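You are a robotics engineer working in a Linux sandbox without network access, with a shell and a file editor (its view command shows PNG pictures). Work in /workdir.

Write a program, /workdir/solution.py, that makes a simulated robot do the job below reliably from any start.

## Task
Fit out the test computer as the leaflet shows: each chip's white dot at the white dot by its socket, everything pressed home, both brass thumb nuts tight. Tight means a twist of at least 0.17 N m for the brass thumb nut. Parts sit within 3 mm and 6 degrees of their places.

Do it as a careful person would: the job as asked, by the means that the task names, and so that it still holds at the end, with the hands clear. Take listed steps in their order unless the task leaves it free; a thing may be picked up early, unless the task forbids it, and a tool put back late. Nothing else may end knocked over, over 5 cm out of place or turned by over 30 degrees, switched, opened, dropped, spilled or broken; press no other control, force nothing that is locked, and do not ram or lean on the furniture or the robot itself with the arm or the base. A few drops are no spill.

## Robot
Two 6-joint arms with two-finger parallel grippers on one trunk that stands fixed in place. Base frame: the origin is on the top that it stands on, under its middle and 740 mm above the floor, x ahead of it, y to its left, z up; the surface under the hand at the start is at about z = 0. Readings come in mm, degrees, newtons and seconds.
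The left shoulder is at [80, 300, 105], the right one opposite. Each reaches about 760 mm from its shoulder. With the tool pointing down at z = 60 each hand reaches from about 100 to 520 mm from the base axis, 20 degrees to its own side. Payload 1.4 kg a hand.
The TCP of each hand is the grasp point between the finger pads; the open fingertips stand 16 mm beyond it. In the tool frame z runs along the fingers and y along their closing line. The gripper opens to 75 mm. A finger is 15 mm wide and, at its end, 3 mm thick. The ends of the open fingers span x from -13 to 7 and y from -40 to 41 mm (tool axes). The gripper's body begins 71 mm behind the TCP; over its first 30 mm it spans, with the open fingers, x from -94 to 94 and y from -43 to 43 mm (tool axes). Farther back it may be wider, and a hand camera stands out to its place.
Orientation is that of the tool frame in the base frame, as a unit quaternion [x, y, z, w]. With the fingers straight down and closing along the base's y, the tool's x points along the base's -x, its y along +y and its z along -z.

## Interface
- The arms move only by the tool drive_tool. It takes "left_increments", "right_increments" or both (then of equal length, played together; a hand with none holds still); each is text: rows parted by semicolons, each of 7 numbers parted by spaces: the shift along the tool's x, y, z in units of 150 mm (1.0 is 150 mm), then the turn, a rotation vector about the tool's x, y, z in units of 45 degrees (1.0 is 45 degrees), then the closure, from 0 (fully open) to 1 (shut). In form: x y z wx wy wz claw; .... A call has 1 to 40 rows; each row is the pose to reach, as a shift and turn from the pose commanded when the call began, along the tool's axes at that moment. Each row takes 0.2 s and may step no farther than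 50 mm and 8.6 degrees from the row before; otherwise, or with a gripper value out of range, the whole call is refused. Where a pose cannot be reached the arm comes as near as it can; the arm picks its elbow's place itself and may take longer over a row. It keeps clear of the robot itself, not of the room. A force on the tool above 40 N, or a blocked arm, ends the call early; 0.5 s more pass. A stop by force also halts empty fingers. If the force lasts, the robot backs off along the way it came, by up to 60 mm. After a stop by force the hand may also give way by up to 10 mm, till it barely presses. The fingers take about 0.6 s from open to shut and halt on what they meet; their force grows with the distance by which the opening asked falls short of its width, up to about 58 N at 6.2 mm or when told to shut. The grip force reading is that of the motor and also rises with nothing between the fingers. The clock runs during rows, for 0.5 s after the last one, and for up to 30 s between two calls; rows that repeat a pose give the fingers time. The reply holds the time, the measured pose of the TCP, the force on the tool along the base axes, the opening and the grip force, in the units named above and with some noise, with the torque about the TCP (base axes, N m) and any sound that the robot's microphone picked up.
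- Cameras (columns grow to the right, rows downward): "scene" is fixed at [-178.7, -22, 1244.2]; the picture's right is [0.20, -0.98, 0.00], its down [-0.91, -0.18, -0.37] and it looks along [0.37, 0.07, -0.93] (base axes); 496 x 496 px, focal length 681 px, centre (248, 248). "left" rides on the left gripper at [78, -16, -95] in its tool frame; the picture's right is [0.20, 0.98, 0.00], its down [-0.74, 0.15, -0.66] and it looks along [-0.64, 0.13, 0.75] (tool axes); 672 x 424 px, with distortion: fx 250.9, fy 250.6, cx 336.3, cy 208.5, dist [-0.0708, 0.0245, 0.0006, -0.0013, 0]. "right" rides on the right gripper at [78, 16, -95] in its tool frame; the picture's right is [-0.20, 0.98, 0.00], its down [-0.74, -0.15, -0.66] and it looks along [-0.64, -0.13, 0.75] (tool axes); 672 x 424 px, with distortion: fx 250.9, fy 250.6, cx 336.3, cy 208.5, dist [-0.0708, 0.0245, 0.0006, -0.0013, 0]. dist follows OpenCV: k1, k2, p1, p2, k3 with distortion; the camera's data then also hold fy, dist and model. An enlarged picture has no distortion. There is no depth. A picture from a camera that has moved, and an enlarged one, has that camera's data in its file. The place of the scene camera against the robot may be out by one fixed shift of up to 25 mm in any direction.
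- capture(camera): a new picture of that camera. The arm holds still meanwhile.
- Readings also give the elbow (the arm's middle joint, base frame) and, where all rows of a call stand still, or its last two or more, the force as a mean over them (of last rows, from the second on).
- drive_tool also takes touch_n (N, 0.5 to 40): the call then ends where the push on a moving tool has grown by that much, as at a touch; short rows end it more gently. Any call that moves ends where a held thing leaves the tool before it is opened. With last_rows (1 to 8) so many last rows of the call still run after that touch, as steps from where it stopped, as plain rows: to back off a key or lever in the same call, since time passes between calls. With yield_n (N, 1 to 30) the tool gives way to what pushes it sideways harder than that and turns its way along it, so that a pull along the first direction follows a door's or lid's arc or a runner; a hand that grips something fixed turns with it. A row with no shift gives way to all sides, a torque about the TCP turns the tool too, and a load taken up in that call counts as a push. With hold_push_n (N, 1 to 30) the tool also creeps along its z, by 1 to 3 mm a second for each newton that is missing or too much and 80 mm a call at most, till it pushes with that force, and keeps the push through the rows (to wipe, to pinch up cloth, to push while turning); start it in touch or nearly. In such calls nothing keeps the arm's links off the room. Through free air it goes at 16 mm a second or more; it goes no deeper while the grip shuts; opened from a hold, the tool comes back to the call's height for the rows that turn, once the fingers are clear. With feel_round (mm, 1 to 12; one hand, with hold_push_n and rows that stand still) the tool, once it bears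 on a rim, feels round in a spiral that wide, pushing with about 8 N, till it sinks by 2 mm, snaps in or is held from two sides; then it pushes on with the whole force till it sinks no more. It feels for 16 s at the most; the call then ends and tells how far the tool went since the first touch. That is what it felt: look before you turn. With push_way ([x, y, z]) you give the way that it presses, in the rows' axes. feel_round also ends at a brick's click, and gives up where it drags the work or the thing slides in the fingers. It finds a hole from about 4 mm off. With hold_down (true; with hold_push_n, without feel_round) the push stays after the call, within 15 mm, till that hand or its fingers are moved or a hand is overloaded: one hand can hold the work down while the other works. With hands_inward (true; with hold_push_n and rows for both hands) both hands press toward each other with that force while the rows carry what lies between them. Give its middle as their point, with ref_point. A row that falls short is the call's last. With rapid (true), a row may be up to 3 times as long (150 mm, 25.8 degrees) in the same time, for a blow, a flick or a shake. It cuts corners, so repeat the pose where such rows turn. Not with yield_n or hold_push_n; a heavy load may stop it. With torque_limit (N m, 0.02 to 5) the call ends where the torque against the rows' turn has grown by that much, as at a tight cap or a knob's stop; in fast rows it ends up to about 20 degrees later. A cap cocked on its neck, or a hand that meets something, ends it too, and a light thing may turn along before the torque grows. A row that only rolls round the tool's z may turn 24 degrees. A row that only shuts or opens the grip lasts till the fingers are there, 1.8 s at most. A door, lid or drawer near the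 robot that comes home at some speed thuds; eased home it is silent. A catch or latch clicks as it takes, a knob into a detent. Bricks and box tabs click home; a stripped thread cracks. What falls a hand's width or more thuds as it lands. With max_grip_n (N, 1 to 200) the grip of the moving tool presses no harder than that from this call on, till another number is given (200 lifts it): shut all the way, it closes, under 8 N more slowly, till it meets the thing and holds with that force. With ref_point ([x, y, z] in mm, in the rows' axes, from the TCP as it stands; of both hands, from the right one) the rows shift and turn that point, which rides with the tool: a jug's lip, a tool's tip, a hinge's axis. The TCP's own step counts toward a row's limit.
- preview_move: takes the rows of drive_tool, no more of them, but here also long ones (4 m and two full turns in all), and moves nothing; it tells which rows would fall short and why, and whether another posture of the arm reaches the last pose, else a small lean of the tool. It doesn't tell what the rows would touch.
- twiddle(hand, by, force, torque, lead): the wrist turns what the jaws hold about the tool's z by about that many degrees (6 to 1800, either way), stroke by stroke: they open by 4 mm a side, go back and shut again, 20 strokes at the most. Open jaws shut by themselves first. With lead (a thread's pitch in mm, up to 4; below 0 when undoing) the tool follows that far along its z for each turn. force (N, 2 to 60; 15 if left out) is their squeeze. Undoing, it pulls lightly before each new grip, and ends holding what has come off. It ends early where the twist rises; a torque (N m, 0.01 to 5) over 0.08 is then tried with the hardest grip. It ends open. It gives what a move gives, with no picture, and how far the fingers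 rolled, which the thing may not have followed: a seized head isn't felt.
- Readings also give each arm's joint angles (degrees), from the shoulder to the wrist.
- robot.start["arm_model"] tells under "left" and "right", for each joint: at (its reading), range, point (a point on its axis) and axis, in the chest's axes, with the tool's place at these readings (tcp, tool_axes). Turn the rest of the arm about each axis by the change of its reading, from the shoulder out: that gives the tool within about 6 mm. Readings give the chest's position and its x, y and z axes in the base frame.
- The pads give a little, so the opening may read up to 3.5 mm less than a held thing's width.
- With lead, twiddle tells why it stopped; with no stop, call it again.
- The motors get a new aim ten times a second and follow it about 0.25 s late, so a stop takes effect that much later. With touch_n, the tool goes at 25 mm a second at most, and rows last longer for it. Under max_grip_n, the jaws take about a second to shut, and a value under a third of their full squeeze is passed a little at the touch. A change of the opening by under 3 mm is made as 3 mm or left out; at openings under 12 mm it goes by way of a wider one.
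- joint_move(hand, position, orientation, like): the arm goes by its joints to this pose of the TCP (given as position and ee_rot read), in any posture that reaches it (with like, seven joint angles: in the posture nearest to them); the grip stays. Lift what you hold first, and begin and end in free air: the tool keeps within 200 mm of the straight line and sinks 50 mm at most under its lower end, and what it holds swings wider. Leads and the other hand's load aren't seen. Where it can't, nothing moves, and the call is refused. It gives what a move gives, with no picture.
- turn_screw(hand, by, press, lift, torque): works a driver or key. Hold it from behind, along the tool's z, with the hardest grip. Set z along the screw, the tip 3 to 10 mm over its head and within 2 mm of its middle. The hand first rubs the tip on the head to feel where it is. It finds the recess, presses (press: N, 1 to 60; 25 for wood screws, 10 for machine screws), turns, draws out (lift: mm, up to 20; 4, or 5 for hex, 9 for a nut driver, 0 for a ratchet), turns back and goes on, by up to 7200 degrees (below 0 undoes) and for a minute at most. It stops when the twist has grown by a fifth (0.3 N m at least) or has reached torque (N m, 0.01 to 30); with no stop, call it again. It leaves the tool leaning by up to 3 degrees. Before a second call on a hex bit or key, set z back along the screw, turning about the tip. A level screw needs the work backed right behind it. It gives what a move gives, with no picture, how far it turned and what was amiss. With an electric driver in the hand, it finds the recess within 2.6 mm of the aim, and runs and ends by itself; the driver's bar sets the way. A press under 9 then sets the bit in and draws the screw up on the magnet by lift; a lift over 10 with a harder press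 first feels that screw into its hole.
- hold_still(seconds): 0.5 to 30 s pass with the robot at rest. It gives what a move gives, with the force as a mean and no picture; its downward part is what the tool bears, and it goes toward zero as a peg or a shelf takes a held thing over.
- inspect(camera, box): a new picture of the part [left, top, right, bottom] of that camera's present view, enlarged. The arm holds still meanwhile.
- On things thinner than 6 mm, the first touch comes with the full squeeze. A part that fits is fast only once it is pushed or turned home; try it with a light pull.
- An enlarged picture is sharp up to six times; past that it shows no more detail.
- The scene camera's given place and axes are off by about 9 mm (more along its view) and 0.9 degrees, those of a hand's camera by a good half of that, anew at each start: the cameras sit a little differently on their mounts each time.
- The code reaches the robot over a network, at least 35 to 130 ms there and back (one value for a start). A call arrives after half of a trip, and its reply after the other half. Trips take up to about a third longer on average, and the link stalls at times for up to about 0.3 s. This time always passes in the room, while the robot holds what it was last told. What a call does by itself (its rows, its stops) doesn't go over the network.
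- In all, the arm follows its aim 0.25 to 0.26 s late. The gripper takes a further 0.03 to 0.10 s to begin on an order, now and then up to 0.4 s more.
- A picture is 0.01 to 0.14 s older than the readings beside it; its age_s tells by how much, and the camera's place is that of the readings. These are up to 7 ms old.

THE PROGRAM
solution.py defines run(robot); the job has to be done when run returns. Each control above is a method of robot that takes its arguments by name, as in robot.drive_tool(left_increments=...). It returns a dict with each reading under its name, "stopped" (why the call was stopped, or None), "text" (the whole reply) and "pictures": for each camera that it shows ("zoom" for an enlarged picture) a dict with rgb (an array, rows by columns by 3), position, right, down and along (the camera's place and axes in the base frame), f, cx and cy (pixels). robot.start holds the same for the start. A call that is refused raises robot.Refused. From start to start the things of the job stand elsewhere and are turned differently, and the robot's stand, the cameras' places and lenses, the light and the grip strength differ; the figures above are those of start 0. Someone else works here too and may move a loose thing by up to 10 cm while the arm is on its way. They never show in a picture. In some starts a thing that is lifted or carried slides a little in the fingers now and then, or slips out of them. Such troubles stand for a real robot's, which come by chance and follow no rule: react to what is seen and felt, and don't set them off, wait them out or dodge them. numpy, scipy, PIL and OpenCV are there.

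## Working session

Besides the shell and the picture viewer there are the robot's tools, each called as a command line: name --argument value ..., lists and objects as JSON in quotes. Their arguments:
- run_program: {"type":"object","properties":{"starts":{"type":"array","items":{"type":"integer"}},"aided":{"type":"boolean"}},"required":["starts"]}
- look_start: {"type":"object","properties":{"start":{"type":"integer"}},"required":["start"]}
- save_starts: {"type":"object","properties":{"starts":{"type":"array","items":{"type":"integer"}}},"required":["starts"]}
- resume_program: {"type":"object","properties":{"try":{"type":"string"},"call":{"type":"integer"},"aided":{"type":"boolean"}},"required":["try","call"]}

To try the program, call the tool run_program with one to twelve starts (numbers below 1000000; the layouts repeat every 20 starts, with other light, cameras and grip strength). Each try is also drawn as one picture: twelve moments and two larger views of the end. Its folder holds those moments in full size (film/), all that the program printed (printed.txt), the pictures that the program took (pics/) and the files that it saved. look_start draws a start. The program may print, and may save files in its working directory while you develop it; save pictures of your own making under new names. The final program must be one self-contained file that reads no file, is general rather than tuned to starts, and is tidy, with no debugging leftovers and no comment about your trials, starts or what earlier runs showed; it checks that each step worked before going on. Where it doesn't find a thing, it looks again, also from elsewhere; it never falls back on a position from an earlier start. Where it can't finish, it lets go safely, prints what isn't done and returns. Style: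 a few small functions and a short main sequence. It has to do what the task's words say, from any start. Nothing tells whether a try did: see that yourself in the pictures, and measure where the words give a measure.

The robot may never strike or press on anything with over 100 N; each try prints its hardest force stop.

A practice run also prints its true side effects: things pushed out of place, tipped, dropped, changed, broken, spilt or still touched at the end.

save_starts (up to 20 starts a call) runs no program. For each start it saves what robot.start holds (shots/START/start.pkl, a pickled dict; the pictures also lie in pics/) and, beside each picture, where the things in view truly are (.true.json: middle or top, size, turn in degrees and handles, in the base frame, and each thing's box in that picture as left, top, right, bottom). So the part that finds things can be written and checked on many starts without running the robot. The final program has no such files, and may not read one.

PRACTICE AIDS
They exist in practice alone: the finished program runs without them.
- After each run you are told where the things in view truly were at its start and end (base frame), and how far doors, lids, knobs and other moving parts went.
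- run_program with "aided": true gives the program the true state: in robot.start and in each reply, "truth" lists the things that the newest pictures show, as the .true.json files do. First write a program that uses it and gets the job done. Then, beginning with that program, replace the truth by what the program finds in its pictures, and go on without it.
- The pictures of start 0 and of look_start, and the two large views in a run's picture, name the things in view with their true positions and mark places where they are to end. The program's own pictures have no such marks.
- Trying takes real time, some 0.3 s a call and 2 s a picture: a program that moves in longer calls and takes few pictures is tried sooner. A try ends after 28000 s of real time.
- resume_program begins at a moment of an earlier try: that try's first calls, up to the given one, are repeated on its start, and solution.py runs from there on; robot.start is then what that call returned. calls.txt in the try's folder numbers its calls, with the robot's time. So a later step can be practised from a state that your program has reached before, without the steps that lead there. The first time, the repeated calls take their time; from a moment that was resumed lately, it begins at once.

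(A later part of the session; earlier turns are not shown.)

```bash
cd /workdir; cat src/i_seat.py src/j_main.py
```

```text
# ---------------------------------------------------------------- seating

NUDGES = (0, 0), (0, 0), (0, 0.7), (0, -0.7), (0.9, 0), (-0.9, 0)


def see_board(cell, arm, seat):
    """An enlarged picture of a seat; where the board does not show well in it, a wider one."""
    def around(span):
        return carry(seat, list(itertools.product((-span, span), (10 - span, span - 10), (0, PCB - seat[2, 3]))))

    with contextlib.suppress(Lost):
        return sight(cell, arm, cell.board, around(40))
    sight(cell, arm, cell.board, around(120), (12, 12, 3, 1, 1, 4))
    return sight(cell, arm, cell.board, around(40), least=0.3)


def stand_up(cell, arm, tilt):
    """Swings a fuse that was picked up lying till it hangs upright from the tilted fingers: held lightly, it is wiped up along a post."""
    part, angle = arm.held, lean(inv(arm.held.in_hand)) - tilt
    side, reach, hold = np.sign(angle), FUSE_HEAD[2, 3] * abs(np.sin(np.radians(angle))), upright(inv(part.in_hand), tilt)
    way = np.array([flat(side * away, 0, height) for away, height in ((reach + 8, -14), (reach + 4, -24), (0, 0), (12, 8))])
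    walls = np.array([cell.board.pose @ flat(*post, 60, yaw) @ flat(side * 6.9, 0) for post in POSTS for yaw in range(30, 360, 60)])
    wall = walls[hurdle(arm, walls[:, None] @ way @ hold, cell.relief(), arm.width).argmin()]
    cell.travel(arm, arm.inverse(wall @ way[0] @ hold))
    see_held(cell, arm, see_board(cell, arm, wall))
    hold = upright(inv(part.pose) @ arm.tool, tilt)
    arm.settle(wall @ way[1] @ hold, within=1)
    arm.grip(0, 3)
    aways = []
    for push in range(9, 45, 3):
        arm.follow([wall @ flat(side * (reach - push), 0, min(push - 30, 2)) @ hold])
        aways.append(side * (inv(wall) @ arm.tool @ inv(hold))[0, 3])
        log("wipe", push, (inv(wall) @ arm.tool @ inv(hold))[:3, 3], arm.force, arm.reply[arm.side + "_grasp_force"], arm.width, [t for t in truth("fuse") if t[1][0] > 30])
        if sum(away < 2.5 for away in aways) > 2:
            break
    arm.grip(0, 50)
    arm.follow([wall @ flat(side * (aways[-1] - 3), 0, 2) @ hold])
    picture = see_board(cell, arm, wall)
    rest = wall @ flat(0, 0, (inv(wall) @ arm.tool @ inv(hold))[2, 3])
    found = fit(picture, [Thing(FUSE.shape, rest)], arm.hand(picture) + cell.things(part), (0.15, 1.5, 2, 1, 1, 1), rest @ FUSE_HEAD, 8)
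    part.in_hand = inv(arm.tool) @ found.motion @ rest
    log("stood", lean(inv(part.in_hand)), gap(inv(hold), part.in_hand), found.score, [t for t in truth("fuse") if t[1][0] > 30])
    arm.slide(wall[:3, :3] @ way[3, :3, 3])


def line_up(cell, arm, goal):
    """Brings the held part to this pose by sight."""
    part = arm.held
    for within in (0.7, 0.7, 0.8, 0.9, 1.1, 1.5, 2.5):
        see_held(cell, arm, see_board(cell, arm, goal))
        feet = corners_of(part)[::2]
        miss = carry(goal @ inv(part.pose), feet) - feet
        log("miss", gap(part.pose, goal), "in hand", gap(arm.tool @ part.in_hand, part.pose))
        if norm(miss * (1, 1, 0.25), axis=1).max() < within:
            return
        arm.settle(goal @ inv(part.pose) @ arm.tool, carry(inv(arm.tool), feet), 0.55, 4)
    raise Trouble(f"the {part.kind.name} can't be lined up")


def proud(part, seat):
    """How far the higher end of a part stands out of its seat."""
    ends = part.shape.bounds[0, :, :1] * (1, 0, 0)
    return carry(inv(seat) @ part.pose, ends)[:, 2].max()


def insert(cell, arm, seat, forces, home):
    """Lets the held part down into its seat and pushes it in with one force after another, till it stands out by less
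    than home. Where it lands on the rim, it tries a little beside."""
    part, kind = arm.held, arm.held.kind
    for nudge in NUDGES:
        line_up(cell, arm, seat @ flat(*nudge, kind.depth + 4.5))
        arm.slide((0, 0, -proud(part, seat) - 2), 2)
        for force in forces:
            arm.press(force, part.in_hand[:3, 3])
            if kind.depth < 3:
                return
            see_held(cell, arm, see_board(cell, arm, seat))
            log("pushed", force, proud(part, seat), gap(seat, part.pose), arm.force)
            if proud(part, seat) < home:
                return
        if proud(part, seat) < 2.5:
            return
        arm.slide((0, 0, kind.depth + 8))
    raise Trouble(f"the {kind.name} does not go in")


def start_nut(cell, arm, seat):
    """Sets the held nut on its stud and gives it a first turn, till it stays there under a light pull."""
    nut, yaws = arm.held, np.arange(0, -91, -7.5)
    for nudge in (0, 0, 1.5, -1.5, 3, -3):
        line_up(cell, arm, seat @ flat(nudge, 0, NUT.depth + 4.5))
        tools = np.array([seat @ flat(nudge, 0, NUT.depth - 1, yaw) @ inv(nut.pose) @ arm.tool for yaw in yaws])
        arm.slide((0, 0, NUT.depth - 1 - proud(nut, seat)), 2)
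        arm.follow(tools, 4)
        arm.follow(raised(tools[-1:], 11))
        see_held(cell, arm, see_board(cell, arm, seat))
        log("pushed", -4, proud(nut, seat), gap(seat, nut.pose), truth("nut"))
        if proud(nut, seat) < NUT.depth + 1:
            arm.follow(tools[-1:])
            return
        arm.follow(raised(tools[::-1], 11))
    raise Trouble("the thumb nut does not take")


def press_top(cell, arm, part, seat, force):
    """Presses on the middle of a part with the shut fingertips."""
    tips, top = carry(part.grip, [(7, 0, 16), (-5, 0, 16)]), np.array([0, 0, part.kind.height + 5])
    tool = pose(top - (tips[tips[:, 2].argmin()] if np.ptp(tips[:, 2]) > 1 else tips.mean(0))) @ part.grip
    arm.grip(0, 30)
    if norm(gap(arm.tool, seat @ tool)[:3]) > 45:
        cell.travel(arm, arm.inverse(raised(seat @ tool, 20)))
        see_board(cell, arm, seat)
    arm.settle(seat @ tool, tries=2)
    arm.slide((0, 0, -9), 2)
    arm.press(force, carry(inv(tool), top))
    arm.slide((0, 0, 30))


def see_seated(cell, arm, part, seat, doubt=(0.4, 0.4, 2, 1, 1, 0.4)):
    """Looks at a part that has been let go at its seat. Tells how well it shows there."""
    part.pose = seat
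    picture = see_board(cell, arm, seat)
    found = fit(picture, [part], arm.hand(picture) + cell.things(part), doubt, tries=6)
    part.pose = found.motion @ seat
    log("seen at seat", found.score, proud(part, seat), gap(seat, part.pose))
    return found.score


def check_seated(cell, arm, part, seat):
    """How far a part stands out of its seat; where it does not show well, it is looked at from elsewhere."""
    for _ in range(4):
        if see_seated(cell, arm, part, seat) > 0.4:
            return proud(part, seat)
        cell.look_elsewhere(arm, carry(seat, (0, 0, part.kind.height / 2)))
    raise Lost(part)


def press_home(cell, arm, part, seat):
    arm.slide((0, 0, 25))
    height = check_seated(cell, arm, part, seat)
    for force in (29, 33) if part.kind in (*CHIPS, SINK) else ():
        press_top(cell, arm, part, seat, force)
        height = check_seated(cell, arm, part, seat)
        if height < 0.6:
            break
    if height > part.kind.home:
        raise Trouble(f"the {part.kind.name} is not home")


def tighten(arm, tools, idle):
    """Turns through these poses with the full grip, a little at a time. Tells whether the twist has risen enough."""
    arm.grip(0)
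    twists = []
    for first in range(0, len(tools) - 2, 2):
        arm.follow(tools[first:first + 3], 1)
        twists.append(arm.twist - idle)
        log("tighten", first, twists[-1] > 0.24, idle, twists[-1], arm.width, arm.reply[arm.side + "_grasp_force"], gap(tools[first + 2], arm.tool), truth("nut"))
        if twists[-1] > 0.24 or sum(twist > 0.15 for twist in twists) > 2:
            return arm.width > 0.8 * NUT.width
    return False


def screw_on(cell, arm, nut, seat):
    """Runs a nut that is on its stud down with light strokes, and tightens it till the twist has risen in two grips."""
    def tools(angles, height):
        return np.array([seat @ flat(0, 0, height, yaw) @ nut.grip for yaw in angles])

    yaws, heights, idle, tight = np.arange(-202.5, 203, 7.5), [NUT.depth - 1.5], [], 0
    free = np.isfinite(hurdle(arm, np.stack([tools(yaws, 0), tools(yaws, 8)], 1), cell.relief(nut), NUT.width + 11))
    stroke = yaws[(yaws > yaws[~free & (yaws < -90)].max(initial=-999)) & (yaws < yaws[~free & (yaws > 0)].min(initial=999))]
    log("stroke", stroke[0], stroke[-1])
    while tight < 2:
        if len(idle) > 4000 / np.ptp(stroke):
            raise Trouble("the thumb nut does not get tight")
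        arm.follow(tools(stroke, heights[-1]))
        if see_seated(cell, arm, nut, raised(seat, heights[-1]), (0.3, 0.3, 1.5, 0.3, 0.3, 0.1)) < 0.25:
            raise Lost(nut)
        heights.append(max(proud(nut, seat), 0))
        arm.settle(tools(stroke[-1:], heights[-1])[0], tries=2)
        if len(idle) < 2 or 0.7 < heights[-1] < heights[-4:][0] - 0.4:
            arm.grip(0, 15)
            arm.follow(tools(stroke[::-1], heights[-1]), 1)
            log("ran", heights[-1], arm.width, arm.twist, truth("nut"))
        else:
            tight += tighten(arm, tools(stroke[::-1], heights[-1]), np.median(idle))
        idle.append(arm.twist)
        arm.grip(NUT.width + 11)
    arm.slide((0, 0, 25))


# ---------------------------------------------------------------- the job

def set_up(cell):
    score, cell.board.pose = find_board(cell.scene, [], (300, 100), 450, (10, 10, 0.3, 0.1, 0.1, 4))
    if score < 0.2:
        cell.scene = Picture(cell.robot.capture(camera="scene")["pictures"]["scene"])
        score, cell.board.pose = find_board(cell.scene, [], (300, 100), 450, (10, 10, 0.3, 0.1, 0.1, 4))
    if cell.board.pose is None:
        raise Trouble("the board is not in sight")
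    for arm in cell.arms:
        cell.calibrate(arm)
    cell.take_up(cell.arms[0])
    survey(cell, lambda: not missing(cell), cell.board.pose[:3, 3])


def fetch(cell, kind, place):
    """Gets a part of this kind into the hand that can seat it. Tells its place, as turned to suit the grip."""
    for _ in range(4):
        move, direct = choose(cell, kind, cell.board.pose @ place)
        log("MOVE", kind.name, move.arm.side, direct, move.cost, gap(np.eye(4), move.start), "tilt", turn_of(flat(0, 0, 0, 90 - heading(move.grip[:, 1])) @ move.grip @ pose(turn=(0, 180, 0)))[1], move.grip[:3, 3])
        pick(cell, move)
        if not direct:
            put_down(cell, move.arm, move.goal)
            continue
        if move.part.kind is LYING_FUSE:
            move.part.kind, move.part.in_hand = FUSE, move.part.in_hand @ LIE
            stand_up(cell, move.arm, lean(move.hold))
        return inv(cell.board.pose) @ move.goal
    raise Trouble(f"the {kind.name} can't be brought to its seat")


def bring(cell, kind, place):
    """Holds a part of this kind over its place: the one that is in the hand, if any. Tells the arm, the part and its seat."""
    if not cell.active.held:
        cell.bound_for = fetch(cell, kind, place)
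    arm, part, seat = cell.active, cell.active.held, cell.board.pose @ cell.bound_for
    cell.travel(arm, arm.inverse(raised(seat, kind.depth + 14) @ inv(part.in_hand)))
    return arm, part, seat


def needs_regrip(cell, place):
    """Whether there is no room at this place for a hand that holds a fuse by its sides, and none stands ready to be taken by its faces."""
    seat, relief = cell.board.pose @ place, cell.relief()
    room = min(plan(cell, arm, relief, Part(FUSE, raised(seat, 20)), seat, FUSE).cost for arm in cell.arms)
    return room > 18 and not any(part.kind is FUSE for part in cell.parts)


def lodge_fuse(cell):
    """Stands a fuse loosely in the second holder, where it can be taken by its faces."""
    arm, fuse, seat = bring(cell, FUSE, FUSE_PLACES[1])
    insert(cell, arm, seat, (2,), FUSE.depth - 1)
    let_go(arm)
    arm.slide((0, 0, 25))
    check_seated(cell, arm, fuse, seat)


def fit_part(cell, kind, place):
    if kind is FUSE and needs_regrip(cell, place):
        lodge_fuse(cell)
    arm, part, seat = bring(cell, kind, place)
    if kind is NUT:
        start_nut(cell, arm, seat)
    else:
        insert(cell, arm, seat, (kind.push, kind.push + 7) if kind.push else (3,), kind.home)
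    let_go(arm)
    (screw_on if kind is NUT else press_home)(cell, arm, part, seat)
    part.holder = cell.board


def set_aside(cell, arm):
    """Puts the held part down on the table. One that can't stand there is forgotten."""
    part, relief = arm.held, cell.relief()
    places = np.array([flat(*place, yaw) for place in free_places(cell, arm)[:12] for yaw in range(0, 360, 30)])
    costs = hurdle(arm, np.array([raised(places, height) for height in (0, 14)]).swapaxes(0, 1) @ inv(part.in_hand), relief, arm.width + 12)
    put_down(cell, arm, places[costs.argmin()])
    if part.kind in (FUSE, MEMORY, *CARDS):
        cell.parts.remove(part)


def find_board_again(cell, arm):
    for _ in range(6):
        cell.look_elsewhere(arm, cell.board.pose[:3, 3], (300, 380))
        picture = arm.look(corners_of(cell.board, 120))
        score, place = find_board(picture, arm.hand(picture), cell.board.pose[:2, 3], 220, (4, 4, 2, 0.6, 0.6, 4))
        if score > 0.45:
            cell.shift(cell.board, place @ inv(cell.board.pose))
            return
    raise Trouble("the board is not in sight")


def recover(cell, trouble):
    """Backs off, frees the hand unless it is worth another try, and looks for whatever is no longer where it was."""
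    arm, gone = cell.active, getattr(trouble, "thing", None)
    around = arm.tool[:3, 3]
    if arm.held and arm.width < 0.15 * arm.held.kind.width:
        gone, arm.held = arm.held, None
    if not arm.held:
        arm.grip(max(arm.width, 12) + 10)
    arm.drive(arm.sweep([above(arm, arm.joints, 25)], 4))
    if gone is cell.board:
        return find_board_again(cell, arm)
    if arm.held and arm.held.kind in (MEMORY, *CARDS):
        return
    if arm.held:
        set_aside(cell, arm)
    cell.parts = [part for part in cell.parts if gone is None or gone not in (part, part.holder)]
    cell.holders = [holder for holder in cell.holders if holder is not gone]
    survey(cell, lambda: not missing(cell), around)


def do_step(cell, kind, place):
    for cell.setbacks in range(6):
        try:
            return fit_part(cell, kind, place)
        except (Trouble, cell.robot.Refused) as trouble:
            log("TROUBLE", repr(trouble)[:80])
            with contextlib.suppress(Trouble, cell.robot.Refused):
                recover(cell, trouble)
    raise Trouble(f"the {kind.name} can't be fitted")


def stand_back(cell):
    arm = cell.active
    with contextlib.suppress(Trouble, cell.robot.Refused):
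        if arm.held:
            set_aside(cell, arm)
    with contextlib.suppress(Trouble, cell.robot.Refused):
        arm.grip(max(arm.width, 30))
        cell.park(arm)


def run(robot):
    cell, left = Cell(robot), list(SEATS)
    try:
        set_up(cell)
        while left:
            do_step(cell, *left[0])
            left.pop(0)
        print("Done: every part is home and both thumb nuts are tight.")
    except (Trouble, robot.Refused) as trouble:
        print(f"Stopped: {trouble}. Not fitted: {', '.join(kind.name for kind, _ in left)}.")
    if cell.board.pose is not None:
        stand_back(cell)
```

```bash
cd /workdir; cat src/a_geom.py src/b_models.py src/d_arm.py
```

```text
"""Fits out the test computer: chips, fuses, heat sink, memory, cards, clamp bar and thumb nuts.

Every thing is a small set of coloured convex solids. Poses are found by laying the edges of these
solids over a picture; the same fits calibrate the arms and steer each part into its seat.
Lengths are in mm; poses are 4 x 4 matrices in the base frame, with the table top at z = 0.
"""
import contextlib
import functools
import itertools
from collections import Counter
from dataclasses import dataclass

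import cv2
import numpy as np
from numpy.linalg import inv, norm
from scipy.optimize import least_squares
from scipy.spatial import ConvexHull
from scipy.spatial.transform import Rotation


# ---------------------------------------------------------------- poses

def pose(at=(0, 0, 0), turn=(0, 0, 0)):
    """The pose with this origin, turned by this rotation vector (degrees)."""
    matrix = np.eye(4)
    matrix[:3, :3] = cv2.Rodrigues(np.radians(np.array(turn, float)))[0]
    matrix[:3, 3] = at
    return matrix


def flat(x, y, z=0.0, yaw=0.0):
    return pose((x, y, z), (0, 0, yaw))


def turn_of(matrix):
    return Rotation.from_matrix(matrix[:3, :3]).as_rotvec(degrees=True)


def heading(vector):
    return np.degrees(np.arctan2(vector[1], vector[0]))


def carry(matrix, points):
    return np.asarray(points, float) @ matrix[:3, :3].T + matrix[:3, 3]


def between(a, b, share):
    step = inv(a) @ b
    return a @ pose(share * step[:3, 3], share * turn_of(step))


def raised(matrix, height):
    return flat(0, 0, height) @ matrix


def gap(a, b):
    """Shift and turn from pose a to pose b, along the base axes."""
    return np.r_[b[:3, 3] - a[:3, 3], turn_of(b @ inv(a))]


def nudged(matrix, step):
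    """The pose shifted and turned about its own origin, along the base axes."""
    moved = pose(turn=step[3:]) @ matrix
    moved[:3, 3] = matrix[:3, 3] + step[:3]
    return moved


# ---------------------------------------------------------------- shapes

def box(x, y, low, high, length, width, paint):
    return np.array([(x + i * length / 2, y + j * width / 2, z)
                     for i in (-1, 1) for j in (-1, 1) for z in (low, high)]), paint


def drum(x, y, low, high, across, paint, sides=16):
    angles = np.arange(sides) * 2 * np.pi / sides
    return np.array([(x + across / 2 * np.cos(a), y + across / 2 * np.sin(a), z)
                     for a in angles for z in (low, high)]), paint


class Shape:
    """Convex solids, held as their planes and as points along their edges."""

    def __init__(self, solids, spacing=1.0):
        self.corners = [corners for corners, _ in solids]
        self.paints = np.array([paint for _, paint in solids], float)
        self.bounds = np.array([(c.min(0), c.max(0)) for c in self.corners])
        self.planes, samples = [], []
        for index, corners in enumerate(self.corners):
            hull = ConvexHull(corners)
            self.planes.append(np.unique(hull.equations.round(5), axis=0))
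            for facet, side in np.argwhere(hull.neighbors > np.arange(len(hull.neighbors))[:, None]):
                one, other = hull.equations[[facet, hull.neighbors[facet, side]]]
                if one[:3] @ other[:3] < 0.9999:
                    a, b = corners[np.delete(hull.simplices[facet], side)]
                    count = int(norm(b - a) / spacing + 0.6)
                    samples += [np.r_[a + (b - a) * (k + 0.5) / count, (b - a) / norm(b - a), one, other, index]
                                for k in range(count)]
        samples = np.random.default_rng(0).permutation(samples)
        self.points, self.tangents, self.faces = samples[:, :3], samples[:, 3:6], samples[:, 6:14].reshape(-1, 2, 4)
        self.owner = samples[:, 14].astype(int)


def skin(solids, spacing):
    """Points all over these solids, about that far apart."""
    points = []
    for corners, _ in solids:
        for a, b, c in corners[ConvexHull(corners).simplices]:
            count = int(2 * max(norm(b - a), norm(c - a), norm(c - b)) / spacing) + 1
            points += [a + ((b - a) * i + (c - a) * j) / count for i in range(count + 1) for j in range(count + 1 - i)]
    points = np.array(points)
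    return points[np.unique(np.rint(points / spacing), axis=0, return_index=True)[1]]


@dataclass(eq=False)
class Thing:
    shape: Shape
    pose: np.ndarray


# A paint is red, green, blue and shine. Shiny faces may look light or dark; vague ones give no edges.
TABLE, GREEN, BLACK, WHITE = (200, 190, 160, 0), (45, 125, 80, 0), (50, 50, 52, 0), (230, 228, 220, 0)
GREY, SLATE, MAUVE, PLUM = (165, 168, 172, 0), (85, 92, 105, 0), (108, 102, 106, 0), (108, 68, 96, 0)
RED, YELLOW, BLUE, VIOLET = (180, 50, 45, 0), (205, 165, 45, 0), (54, 78, 145, 0), (145, 60, 165, 0)
BRASS, STEEL, VAGUE = (170, 125, 40, 1), (170, 170, 168, 1), (np.nan, np.nan, np.nan, 0)

PCB = 13.6
SOCKETS = [(-88, -38, 53), (-16, -38, 53), (46, -38, 38), (97, -38, 38), (-92, -78, 33)]
POSTS = [(-55, 95), (-55, -3)]
BOARD = Shape(
    [box(0, 0, 12, PCB, 246, 202, GREEN), box(0, 0, 0, 8, 254, 210, SLATE)]
    + [box(x, y, PCB, 18.7, length, 19.4, BLACK) for x, y, length in SOCKETS]
    + [drum(x - length / 2 - 3.8, y, PCB, PCB + 0.1, 5.2, WHITE) for x, y, length in SOCKETS]
    + [box(x, -76, PCB, 23, 22, 8, BLACK) for x in (-26, 16)]
    + [box(68, 14 + 24 * k, PCB, 21.5, 92.3, 7.6, WHITE) for k in range(4)]
    + [box(-55, 20 + 26 * k, PCB, 25.4, 78, 9, BLACK) for k in range(3)]
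    + [box(-8, 20 + 26 * k, PCB, PCB + 0.1, 10, 8, colour) for k, colour in enumerate((BLUE, YELLOW, RED))]
    + [box(x, y, PCB, 16, 19, 6, BLACK) for x, y in
       ((-100, -12), (-18, -14), (14, -14), (52, -14), (92, -14), (56, -66), (56, -80))]
    + [drum(x, y, PCB, 25, 8, BLUE) for x, y in ((88, -68), (102, -68), (95, -82))]
    + [drum(*post, PCB, 86, 10, (120, 115, 35, 1), 6) for post in POSTS]
    + [drum(*post, 86, 101, 5.8, STEEL) for post in POSTS], 1.2)

WALL, LEAFLET, NEIGHBOUR = -420, 203, 385
ROOM = Shape([box(WALL - 200, 0, -1, 900, 400, 1600, WHITE), box(NEIGHBOUR + 300, 30, 0, 55, 600, 400, WHITE)]
             + [box(0, LEAFLET + 200 + 10 * k, 0, 19 * (k + 1), 440, 400, WHITE) for k in range(15)], 100)
STANDS = Shape([drum(0, 0, 0, 90, 96, BLACK), drum(0, 0, 0, 900, 56, BLACK)] + [box(58, y, 0, 3, 72, 200, BLACK) for y in (-300, 300)]
               + [drum(60, y, 0, 140, 84, BLACK) for y in (-300, 300)], 100)

# Cuts through a finger, from its tip up: z, front and back x, inner y, outer y at the front and at the back.
FINGER_CUTS = [(16, 7, -5.1, 0, 2.9, 2.3), (-10.6, 6.8, -28.4, 0.8, 7.7, 2.3),
               (-49.9, 6.8, -63.9, 3.3, 24, 24), (-60, 5.1, -97, 4.7, 24.1, 24.1)]


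def finger(side):
    cuts = [[(front, side * inner, z), (back, side * inner, z), (front, side * thick, z), (back, side * thin, z)]
            for z, front, back, inner, thick, thin in FINGER_CUTS]
    return [(np.array(low + high), BLACK) for low, high in zip(cuts, cuts[1:])]


PALM = [box(-42, 0, -100, -66, 106, 92, VAGUE)]
WRIST = [drum(-44, 0, -170, -100, 60, BLACK, 8), box(40, 0, -126, -112, 110, 44, BLACK), box(82, 0, -127, -82, 36, 68, BLACK)]
FINGERS = {side: Shape(finger(side)) for side in (-1, 1)}
PALM_SHAPE = Shape([box(-42, 0, -100, -57, 112, 140, VAGUE)], 20)
CLUTTER = Shape([box(0, -60, 0, 28, 800, 520, GREY), box(255, 30, 0, 78, 210, 260, GREY)], 100)

TRAY = Shape([box(0, 4, 0, 6, 123, 201, GREY)] + [box(0, -71 + 45 * k, 6, 14, 120, 12.4, BLACK) for k in range(3)]
             + [box(x, 63, 6, 13, 22, 7, GREY) for x in (-28, 28)], 1.5)
RACK = Shape([box(0, 0, 0, 6, 124, 223, GREY)] + [box(0, -95 + 28 * k, 6, 15, 96, 8, GREY) for k in range(4)]
             + [box(0, 25 + 34 * k, 6, 21, 108, 10, GREY) for k in range(3)], 1.5)


@dataclass(eq=False)
class Kind:
    """A kind of part, standing on z = 0; it is gripped across y."""
    name: str
    solids: list
    bite: float             # height of the fingertips when it is gripped
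    depth: float = 0.0      # how far it sinks into its seat
    offsets: tuple = (0,)   # where along x it may be gripped
    turns: tuple = (0,)     # the ways round it may go
    push: float = 0.0       # the force that takes it home
    home: float = 1.0       # how far it may then seem to stand out

    def __post_init__(self):
        self.shape, self.skin = Shape(self.solids, 0.7), skin(self.solids, 2.5)
        self.height = self.shape.bounds[:, 1, 2].max()
        gripped = self.shape.bounds[self.shape.bounds[:, 1, 2] > self.bite, :, :2].reshape(-1, 2)
        (self.length, self.width), self.middle = np.ptp(gripped, axis=0), (gripped.min(0) + gripped.max(0)) / 2


def chip(name, length, top, paint, *marks):
    solids = [box(0, 0, 2.5, top, length, 13.7, paint), drum(3.4 - length / 2, 0, top, top + 0.05, 5.2, WHITE), *marks]
    pins = [box(0, y, 0, 6, length - 1.5, 1, VAGUE) for y in (-7.4, 7.4)]
    return Kind(name, solids + pins, 3.8, 2.5, (0, -length / 5, length / 5), push=18)


def card(name, paint):
    chips = [box(x, -2.1, z - 4.4, z + 4.4, length, 2.6, VAGUE)
             for x, z, length in ((-26, 39, 34), (21, 39, 19), (-30, 23, 19), (-2, 23, 19), (28, 23, 24))]
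    solids = [box(0, 0, 7.2, 68, 100, 1.6, paint), box(0, 0, 0, 7.2, 68, 1.6, VAGUE)]
    return Kind(name, solids + chips, 50, 7.2, (0, -15, 15, -30, 30), push=26)


def rounded(length, width, radius, height, paint):
    corners = [drum(i * (length / 2 - radius), j * (width / 2 - radius), 0, height, 2 * radius, paint)[0] for i in (-1, 1) for j in (-1, 1)]
    return np.concatenate(corners), paint


PROCESSOR, VIDEO = chip("processor", 50.6, 7.6, BLACK), chip("video chip", 50.6, 7.6, PLUM)
ROM = chip("ROM", 35.3, 7.6, MAUVE, drum(-4.1, 0, 7.6, 7.65, 7.5, (165, 180, 190, 0)))
CLOCK = chip("clock chip", 30.2, 12.6, BLUE)
CHIPS = PROCESSOR, VIDEO, ROM, CLOCK
FUSE = Kind("fuse", [box(0, 0, 6.4, 16.7, 4.1, 18, VIOLET), box(0, 0, 16.7, 18.7, 5.1, 19.1, VIOLET)]
            + [box(0, y, 0, 6.4, 0.7, 5.4, STEEL) for y in (-4.9, 4.9)], 15, 6.4, turns=(0, 180), push=20)
FUSE_HEAD = flat(0, 0, 17.7)
LIE = pose((0, 0, 2.55), (0, -87.2, 0)) @ inv(FUSE_HEAD)
LYING_FUSE = Kind("fuse", [(carry(LIE, corners), paint) for corners, paint in FUSE.solids], 0.3)
SINK = Kind("heat sink", [box(0, 0, 3.7, 4.9, 53.7, 19, STEEL), box(0, 0, 0, 3.7, 53.8, 19.1, VAGUE)]
            + [box(0, 3.52 * (k - 2.5), 4.9, 12.9, 53.7, 1.4, STEEL) for k in range(6)], 3, 1.6, (0, -10, 10, -19, 19), (0, 180), 18)
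MEMORY = Kind("memory module", [box(0, 0, 5.2, 24.5, 89, 1.3, GREEN), box(0, 0, 0, 5.2, 74, 1.3, VAGUE)]
              + [box(10.64 * (k - 3.5), -1.9, 9.4, 22.4, 7.5, 2.5, BLACK) for k in range(8)], 11, 5.2, (0, -15, 15), push=22)
CARDS = card("red card", RED), card("yellow card", YELLOW), card("blue card", BLUE)
BAR = Kind("clamp bar", [rounded(118, 18, 4, 7.8, BLACK)] + [drum(x, 0, 7.8, 7.85, 7, (90, 85, 70, 1)) for x in (-49, 49)],
           1.5, 15, (0, -15, 15), (0, 180), home=4)
NUT = Kind("thumb nut", [drum(0, 0, 4.7, 13, 22.4, BRASS, 24), drum(0, 0, 0, 4.7, 11.4, BRASS), drum(0, 0, 13, 13.05, 6.4, (60, 45, 20, 1))],
           4.5, 7, turns=tuple(range(0, 360, 20)))

FUSE_PLACES = [flat(x, -76, 16.3, 90) for x in (-26, 16)]
# What goes where on the board, in the leaflet's order.
SEATS = ([(kind, flat(x, y, 16.2)) for kind, (x, y, _) in zip((PROCESSOR, VIDEO, ROM, ROM, CLOCK), SOCKETS)]
         + [(FUSE, place) for place in FUSE_PLACES] + [(SINK, flat(-16, -38, 22.3))]
         + [(MEMORY, flat(68, 14 + 24 * k, 16.3)) for k in (3, 2, 1, 0)]
         + [(kind, flat(-55, 72 - 26 * k, 18.2)) for k, kind in enumerate(CARDS)]
         + [(BAR, flat(-55, 46, 86.4, 90))] + [(NUT, flat(*post, 94.2)) for post in POSTS])

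# Where parts may stand in the holders.
STRIPS = [flat(x, -71 + 45 * k, 11.5, turn) for k in range(3) for x in (-36, -12, 12, 36) for turn in (0, 180)]
MEMORY_SLOTS = [pose((0, -95 + 28 * k, 7.5), (2, 0, 0)) for k in range(4)]
CARD_SLOTS = [pose((0, 25 + 34 * k, 7.5), (1.5, 0, 0)) for k in range(3)]
STOCK = {TRAY: list(itertools.product(CHIPS, STRIPS)),
         RACK: [*itertools.product([MEMORY], MEMORY_SLOTS), *itertools.product(CARDS, CARD_SLOTS)]}
PLAY = {TRAY: (5, 0.5, 0.1, 0.2, 0.2, 1), RACK: (0.7, 0.3, 0.1, 1, 0.1, 0.3)}
COVER = {TRAY: Shape([box(x, y, 14, 19, length, 16, VAGUE) for x, y, length in ((-40, -71, 36), (33, -71, 50), (-34, -26, 36), (34, -26, 30), (-8, 19, 50))], 20),
         RACK: Shape([(carry(slot, kind.shape.corners[0]), VAGUE) for kind, slot in STOCK[RACK]], 20)}


@dataclass(eq=False)
class Part:
    kind: Kind
    pose: np.ndarray
    holder: Thing = None            # tray or rack, or the board once it is seated
    seen_from: np.ndarray = None    # the camera's place, as long as it has been seen from there only
    in_hand: np.ndarray = None
    grip: np.ndarray = None         # the tool's pose on it when it was last let go

    @property
    def shape(self):
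        return self.kind.shape


# ---------------------------------------------------------------- the arms

class Trouble(Exception):
    """A step did not work."""


class Lost(Trouble):
    """A thing is not where it was thought to be."""

    def __init__(self, thing):
        super().__init__(f"the {thing.kind.name if isinstance(thing, Part) else 'board, tray or rack'} is not where it was")
        self.thing = thing


SHOULDER, UPPER_ARM, FOREARM, ELBOW_BEND, WRIST_DROP, HAND = (20, 105), 264.0, 252.3, 13.72, 73.9, (44.05, 0, 166.1)
JOINTS = [0, 1, 3, 4, 5, 6]
OPENING = 75.0
FRICTION = np.array([0.17, 0.33, 0.25, 0.25, 0.3, 0.2])
STIFFNESS = np.array([85, 85, 85, 10, 10, 10]) * 1e3


def reachable(joints):
    if np.isnan(joints).any():
        raise Trouble("a place is out of reach")
    return joints


class Arm:
    """An arm with its hand camera. Poses that go in and out are true ones, as far as it is calibrated."""

    def __init__(self, robot, side):
        self.robot, self.side = robot, side
        model = robot.start["arm_model"][side]
        self.foot = complex(*model["point"][0][:2])
        self.limits = np.array(model["range"])[JOINTS]
        self.offsets, self.camera_error, self.calibrated = np.zeros(6), np.eye(4), False
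        self.opening, self.held, self.lag, self.tint, self.drift = OPENING, None, np.zeros(6), 1.0, np.eye(4)
        self.read(robot.start)
        self.told = self.forward(self.joints)
        self.lens = Picture(robot.start["pictures"][side])
        self.nominal_mount = inv(self.told) @ self.lens.pose

    def links(self, joints):
        """Elbow, wrist, centre of the hand's joints and the motor beside it, for each set of joint angles."""
        swing, upper, fore, pitch = np.radians(np.moveaxis(joints, -1, 0)[:4])
        spans = [UPPER_ARM * np.exp(1j * upper), FOREARM * np.exp(1j * (upper + fore - np.radians(ELBOW_BEND))),
                 WRIST_DROP * np.exp(1j * (upper + fore + pitch)), -65j * np.exp(1j * (upper + fore + pitch))]
        plane = SHOULDER[1] + 1j * SHOULDER[0] + np.cumsum(spans, 0)
        ground = self.foot + plane.imag * np.exp(-1j * swing)
        return np.stack([ground.real, ground.imag, plane.real], -1)

    def forward(self, joints):
        q = np.reshape(joints, (-1, 6))
        turn = (Rotation.from_euler("ZY", np.c_[-q[:, 0], q[:, 1:4].sum(1)], degrees=True)
                * Rotation.from_euler("XZ", np.c_[90 - q[:, 4], -q[:, 5]], degrees=True))
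        tools = np.tile(np.eye(4), (len(q), 1, 1))
        tools[:, :3, :3], tools[:, :3, 3] = turn.as_matrix(), self.links(q)[2] + turn.apply(HAND)
        return tools.reshape(np.shape(joints)[:-1] + (4, 4))

    def inverse(self, tools):
        """Joint angles for each tool pose; NaN where it is too far away."""
        t = np.reshape(tools, (-1, 4, 4))
        centre = t[:, :3, 3] - t[:, :3, :3] @ HAND
        ground = centre[:, 0] + 1j * centre[:, 1] - self.foot
        turn = Rotation.from_rotvec(np.outer(-np.angle(ground), (0, 0, 1))) * Rotation.from_matrix(t[:, :3, :3])
        pitch, yaw, roll = turn.as_euler("YXZ").T
        pitch %= 2 * np.pi
        span = centre[:, 2] - SHOULDER[1] + 1j * (abs(ground) - SHOULDER[0]) - WRIST_DROP * np.exp(1j * pitch)
        with np.errstate(invalid="ignore"):
            bend = np.arccos((abs(span) ** 2 - UPPER_ARM ** 2 - FOREARM ** 2) / (2 * UPPER_ARM * FOREARM))
            upper = np.angle(span / (UPPER_ARM + FOREARM * np.exp(1j * bend)))
        q = np.degrees([-np.angle(ground), upper, bend, pitch - upper - bend, -yaw, -roll]).T
        return (q + (0, 0, ELBOW_BEND, -ELBOW_BEND, 90, 0)).reshape(np.shape(tools)[:-2] + (6,))

    def slack(self, joints):
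        """Degrees left to the nearest limit, for true joint angles."""
        read = joints - self.offsets
        left = np.minimum(read - self.limits[:, 0], self.limits[:, 1] - read).min(-1)
        return np.nan_to_num(np.minimum(left, joints[..., 2] - 2 * ELBOW_BEND), nan=-90)

    @property
    def tool(self):
        return self.drift @ self.forward(self.joints + self.offsets)

    def aim(self, tool):
        """What the motors read when the tool truly has this pose, near the present one."""
        return reachable(self.inverse(inv(self.drift) @ tool)) - self.offsets

    @property
    def mount(self):
        return self.nominal_mount @ self.camera_error

    def read(self, reply):
        tool = pose(reply[f"{self.side}_position"], Rotation.from_quat(reply[f"{self.side}_ee_rot"]).as_rotvec(degrees=True))
        self.joints, self.width = self.inverse(tool), reply[f"{self.side}_grip_width"]
        self.force, self.reply = np.array(reply[f"{self.side}_force"]), reply
        self.twist = reply[f"{self.side}_wrist_torque"][2]

    def drive(self, path, **options):
        """Plays a path of joint angles, as the motors read them. Tells whether it ran to its end."""
        tools = self.forward(np.array(path))
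        for first in range(0, len(tools), 40):
            steps = inv(self.told) @ tools[first:first + 40]
            rows = [np.r_[step[:3, 3] / 150, turn_of(step) / 45, 1 - self.opening / OPENING] for step in steps]
            text = ";".join(" ".join(f"{value:.5f}" for value in row) for row in rows)
            self.read(self.robot.drive_tool(**{f"{self.side}_increments": text}, **options))
            self.told = self.told @ steps[-1]
            if self.reply["stopped"] or "out of reach" in self.reply["text"]:
                self.told = self.forward(self.joints)
                return False
        return True

    def sweep(self, stops, stride=35.0):
        """Rows that go by the joints from the present command through these stops, with a pause at each."""
        path = [self.inverse(self.told)]
        for stop in stops:
            for count in itertools.count(1):
                rows = np.linspace(path[-1], stop, count + 1)
                tools = self.forward(rows)
                turns = Rotation.from_matrix((inv(tools[:-1]) @ tools[1:])[:, :3, :3]).magnitude()
                if norm(np.diff(tools[:, :3, 3], axis=0), axis=1).max() < stride and np.degrees(turns.max()) < 7.5:
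                    break
            path += [*rows[1:], stop]
        return path[1:]

    def slide(self, shift, stride=4.0):
        """Moves the command in a straight line by this shift."""
        count = int(norm(shift) / stride) + 1
        line = [pose(np.multiply(shift, k / count)) @ self.told for k in [*range(1, count + 1), count]]
        return self.drive(reachable(self.inverse(line)))

    def strain(self, joints, force, point):
        """By how much each joint has to be told beyond its place to push down with this force at this point of the tool."""
        heights = (self.forward(joints + self.offsets + np.r_[np.zeros((1, 6)), 1e-3 * np.eye(6)]) @ np.r_[point, 1])[:, 2]
        return np.degrees(np.degrees((heights[0] - heights[1:]) / 1e-3) * force / STIFFNESS)

    def follow(self, tools, force=0):
        """Goes through these poses, which lie near the present one and near each other, bearing down with this force."""
        stops = [stop + self.lag + self.strain(stop, force, (0, 0, 10)) for stop in self.aim(np.array(tools))]
        return self.drive(self.sweep(stops[:1], 4) + [*stops[1:], stops[-1]])

    def press(self, force, point):
        """Pushes straight down at this point of the tool, and eases off again."""
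        rest = self.inverse(self.told)
        self.drive(self.sweep([rest + self.strain(self.joints, force, point)], 4))
        self.drive(self.sweep([rest], 10))

    def grip(self, opening, force=200):
        self.opening = float(np.clip(opening, 0, OPENING))
        self.drive([self.inverse(self.told)] * 6, max_grip_n=force)

    def settle(self, tool, points=((0, 0, 16),), within=0.6, tries=5, rise=5):
        """Comes down onto a pose, again and again till these points of the tool are within so much of their places.

        Each joint always arrives from the same side, so that its friction can be made up for."""
        goal = self.aim(tool)
        lifted = self.aim(raised(tool, rise)) - goal
        side = np.where(lifted > (0.05, 0.2, 0.05, 0.05, 0.05, 0.05), 1, -1)
        run_up = side * np.maximum(abs(lifted), 2 * FRICTION + (0.2, 0.6, 0.4, 0.3, 0.2, 0.2))
        for attempt in range(tries):
            aim = goal + self.lag - side * FRICTION
            if not self.drive(self.sweep([aim + run_up]) + [aim + run_up * share for share in (0.6, 0.3, 0.1, 0, 0)]):
                raise Trouble("the hand met something")
            self.lag = np.clip(self.lag + 0.6 * (goal - self.joints), -1.5, 1.5)
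            miss = carry(self.tool, points) - carry(tool, points)
            if norm(miss * (1, 1, 0.4), axis=1).max() < within * (1 + 0.1 * attempt):
                return

    def look(self, points):
        """An enlarged picture of these points."""
        self.lens.pose = self.tool @ self.mount
        return self.true_view(self.robot.inspect(camera=self.side, box=self.lens.frame(points))["pictures"]["zoom"])

    def true_view(self, data):
        picture = Picture(data, self.tint)
        picture.pose = self.tool @ inv(self.forward(self.joints)) @ picture.given @ self.camera_error
        return picture

    def fingers(self, tool):
        return [Thing(FINGERS[side], tool @ flat(0, side * max(0.495 * self.width - 0.08, 0))) for side in (-1, 1)]

    def hand(self, picture):
        tool = picture.pose @ inv(self.mount)
        return self.fingers(tool) + [Thing(PALM_SHAPE, tool)]
```

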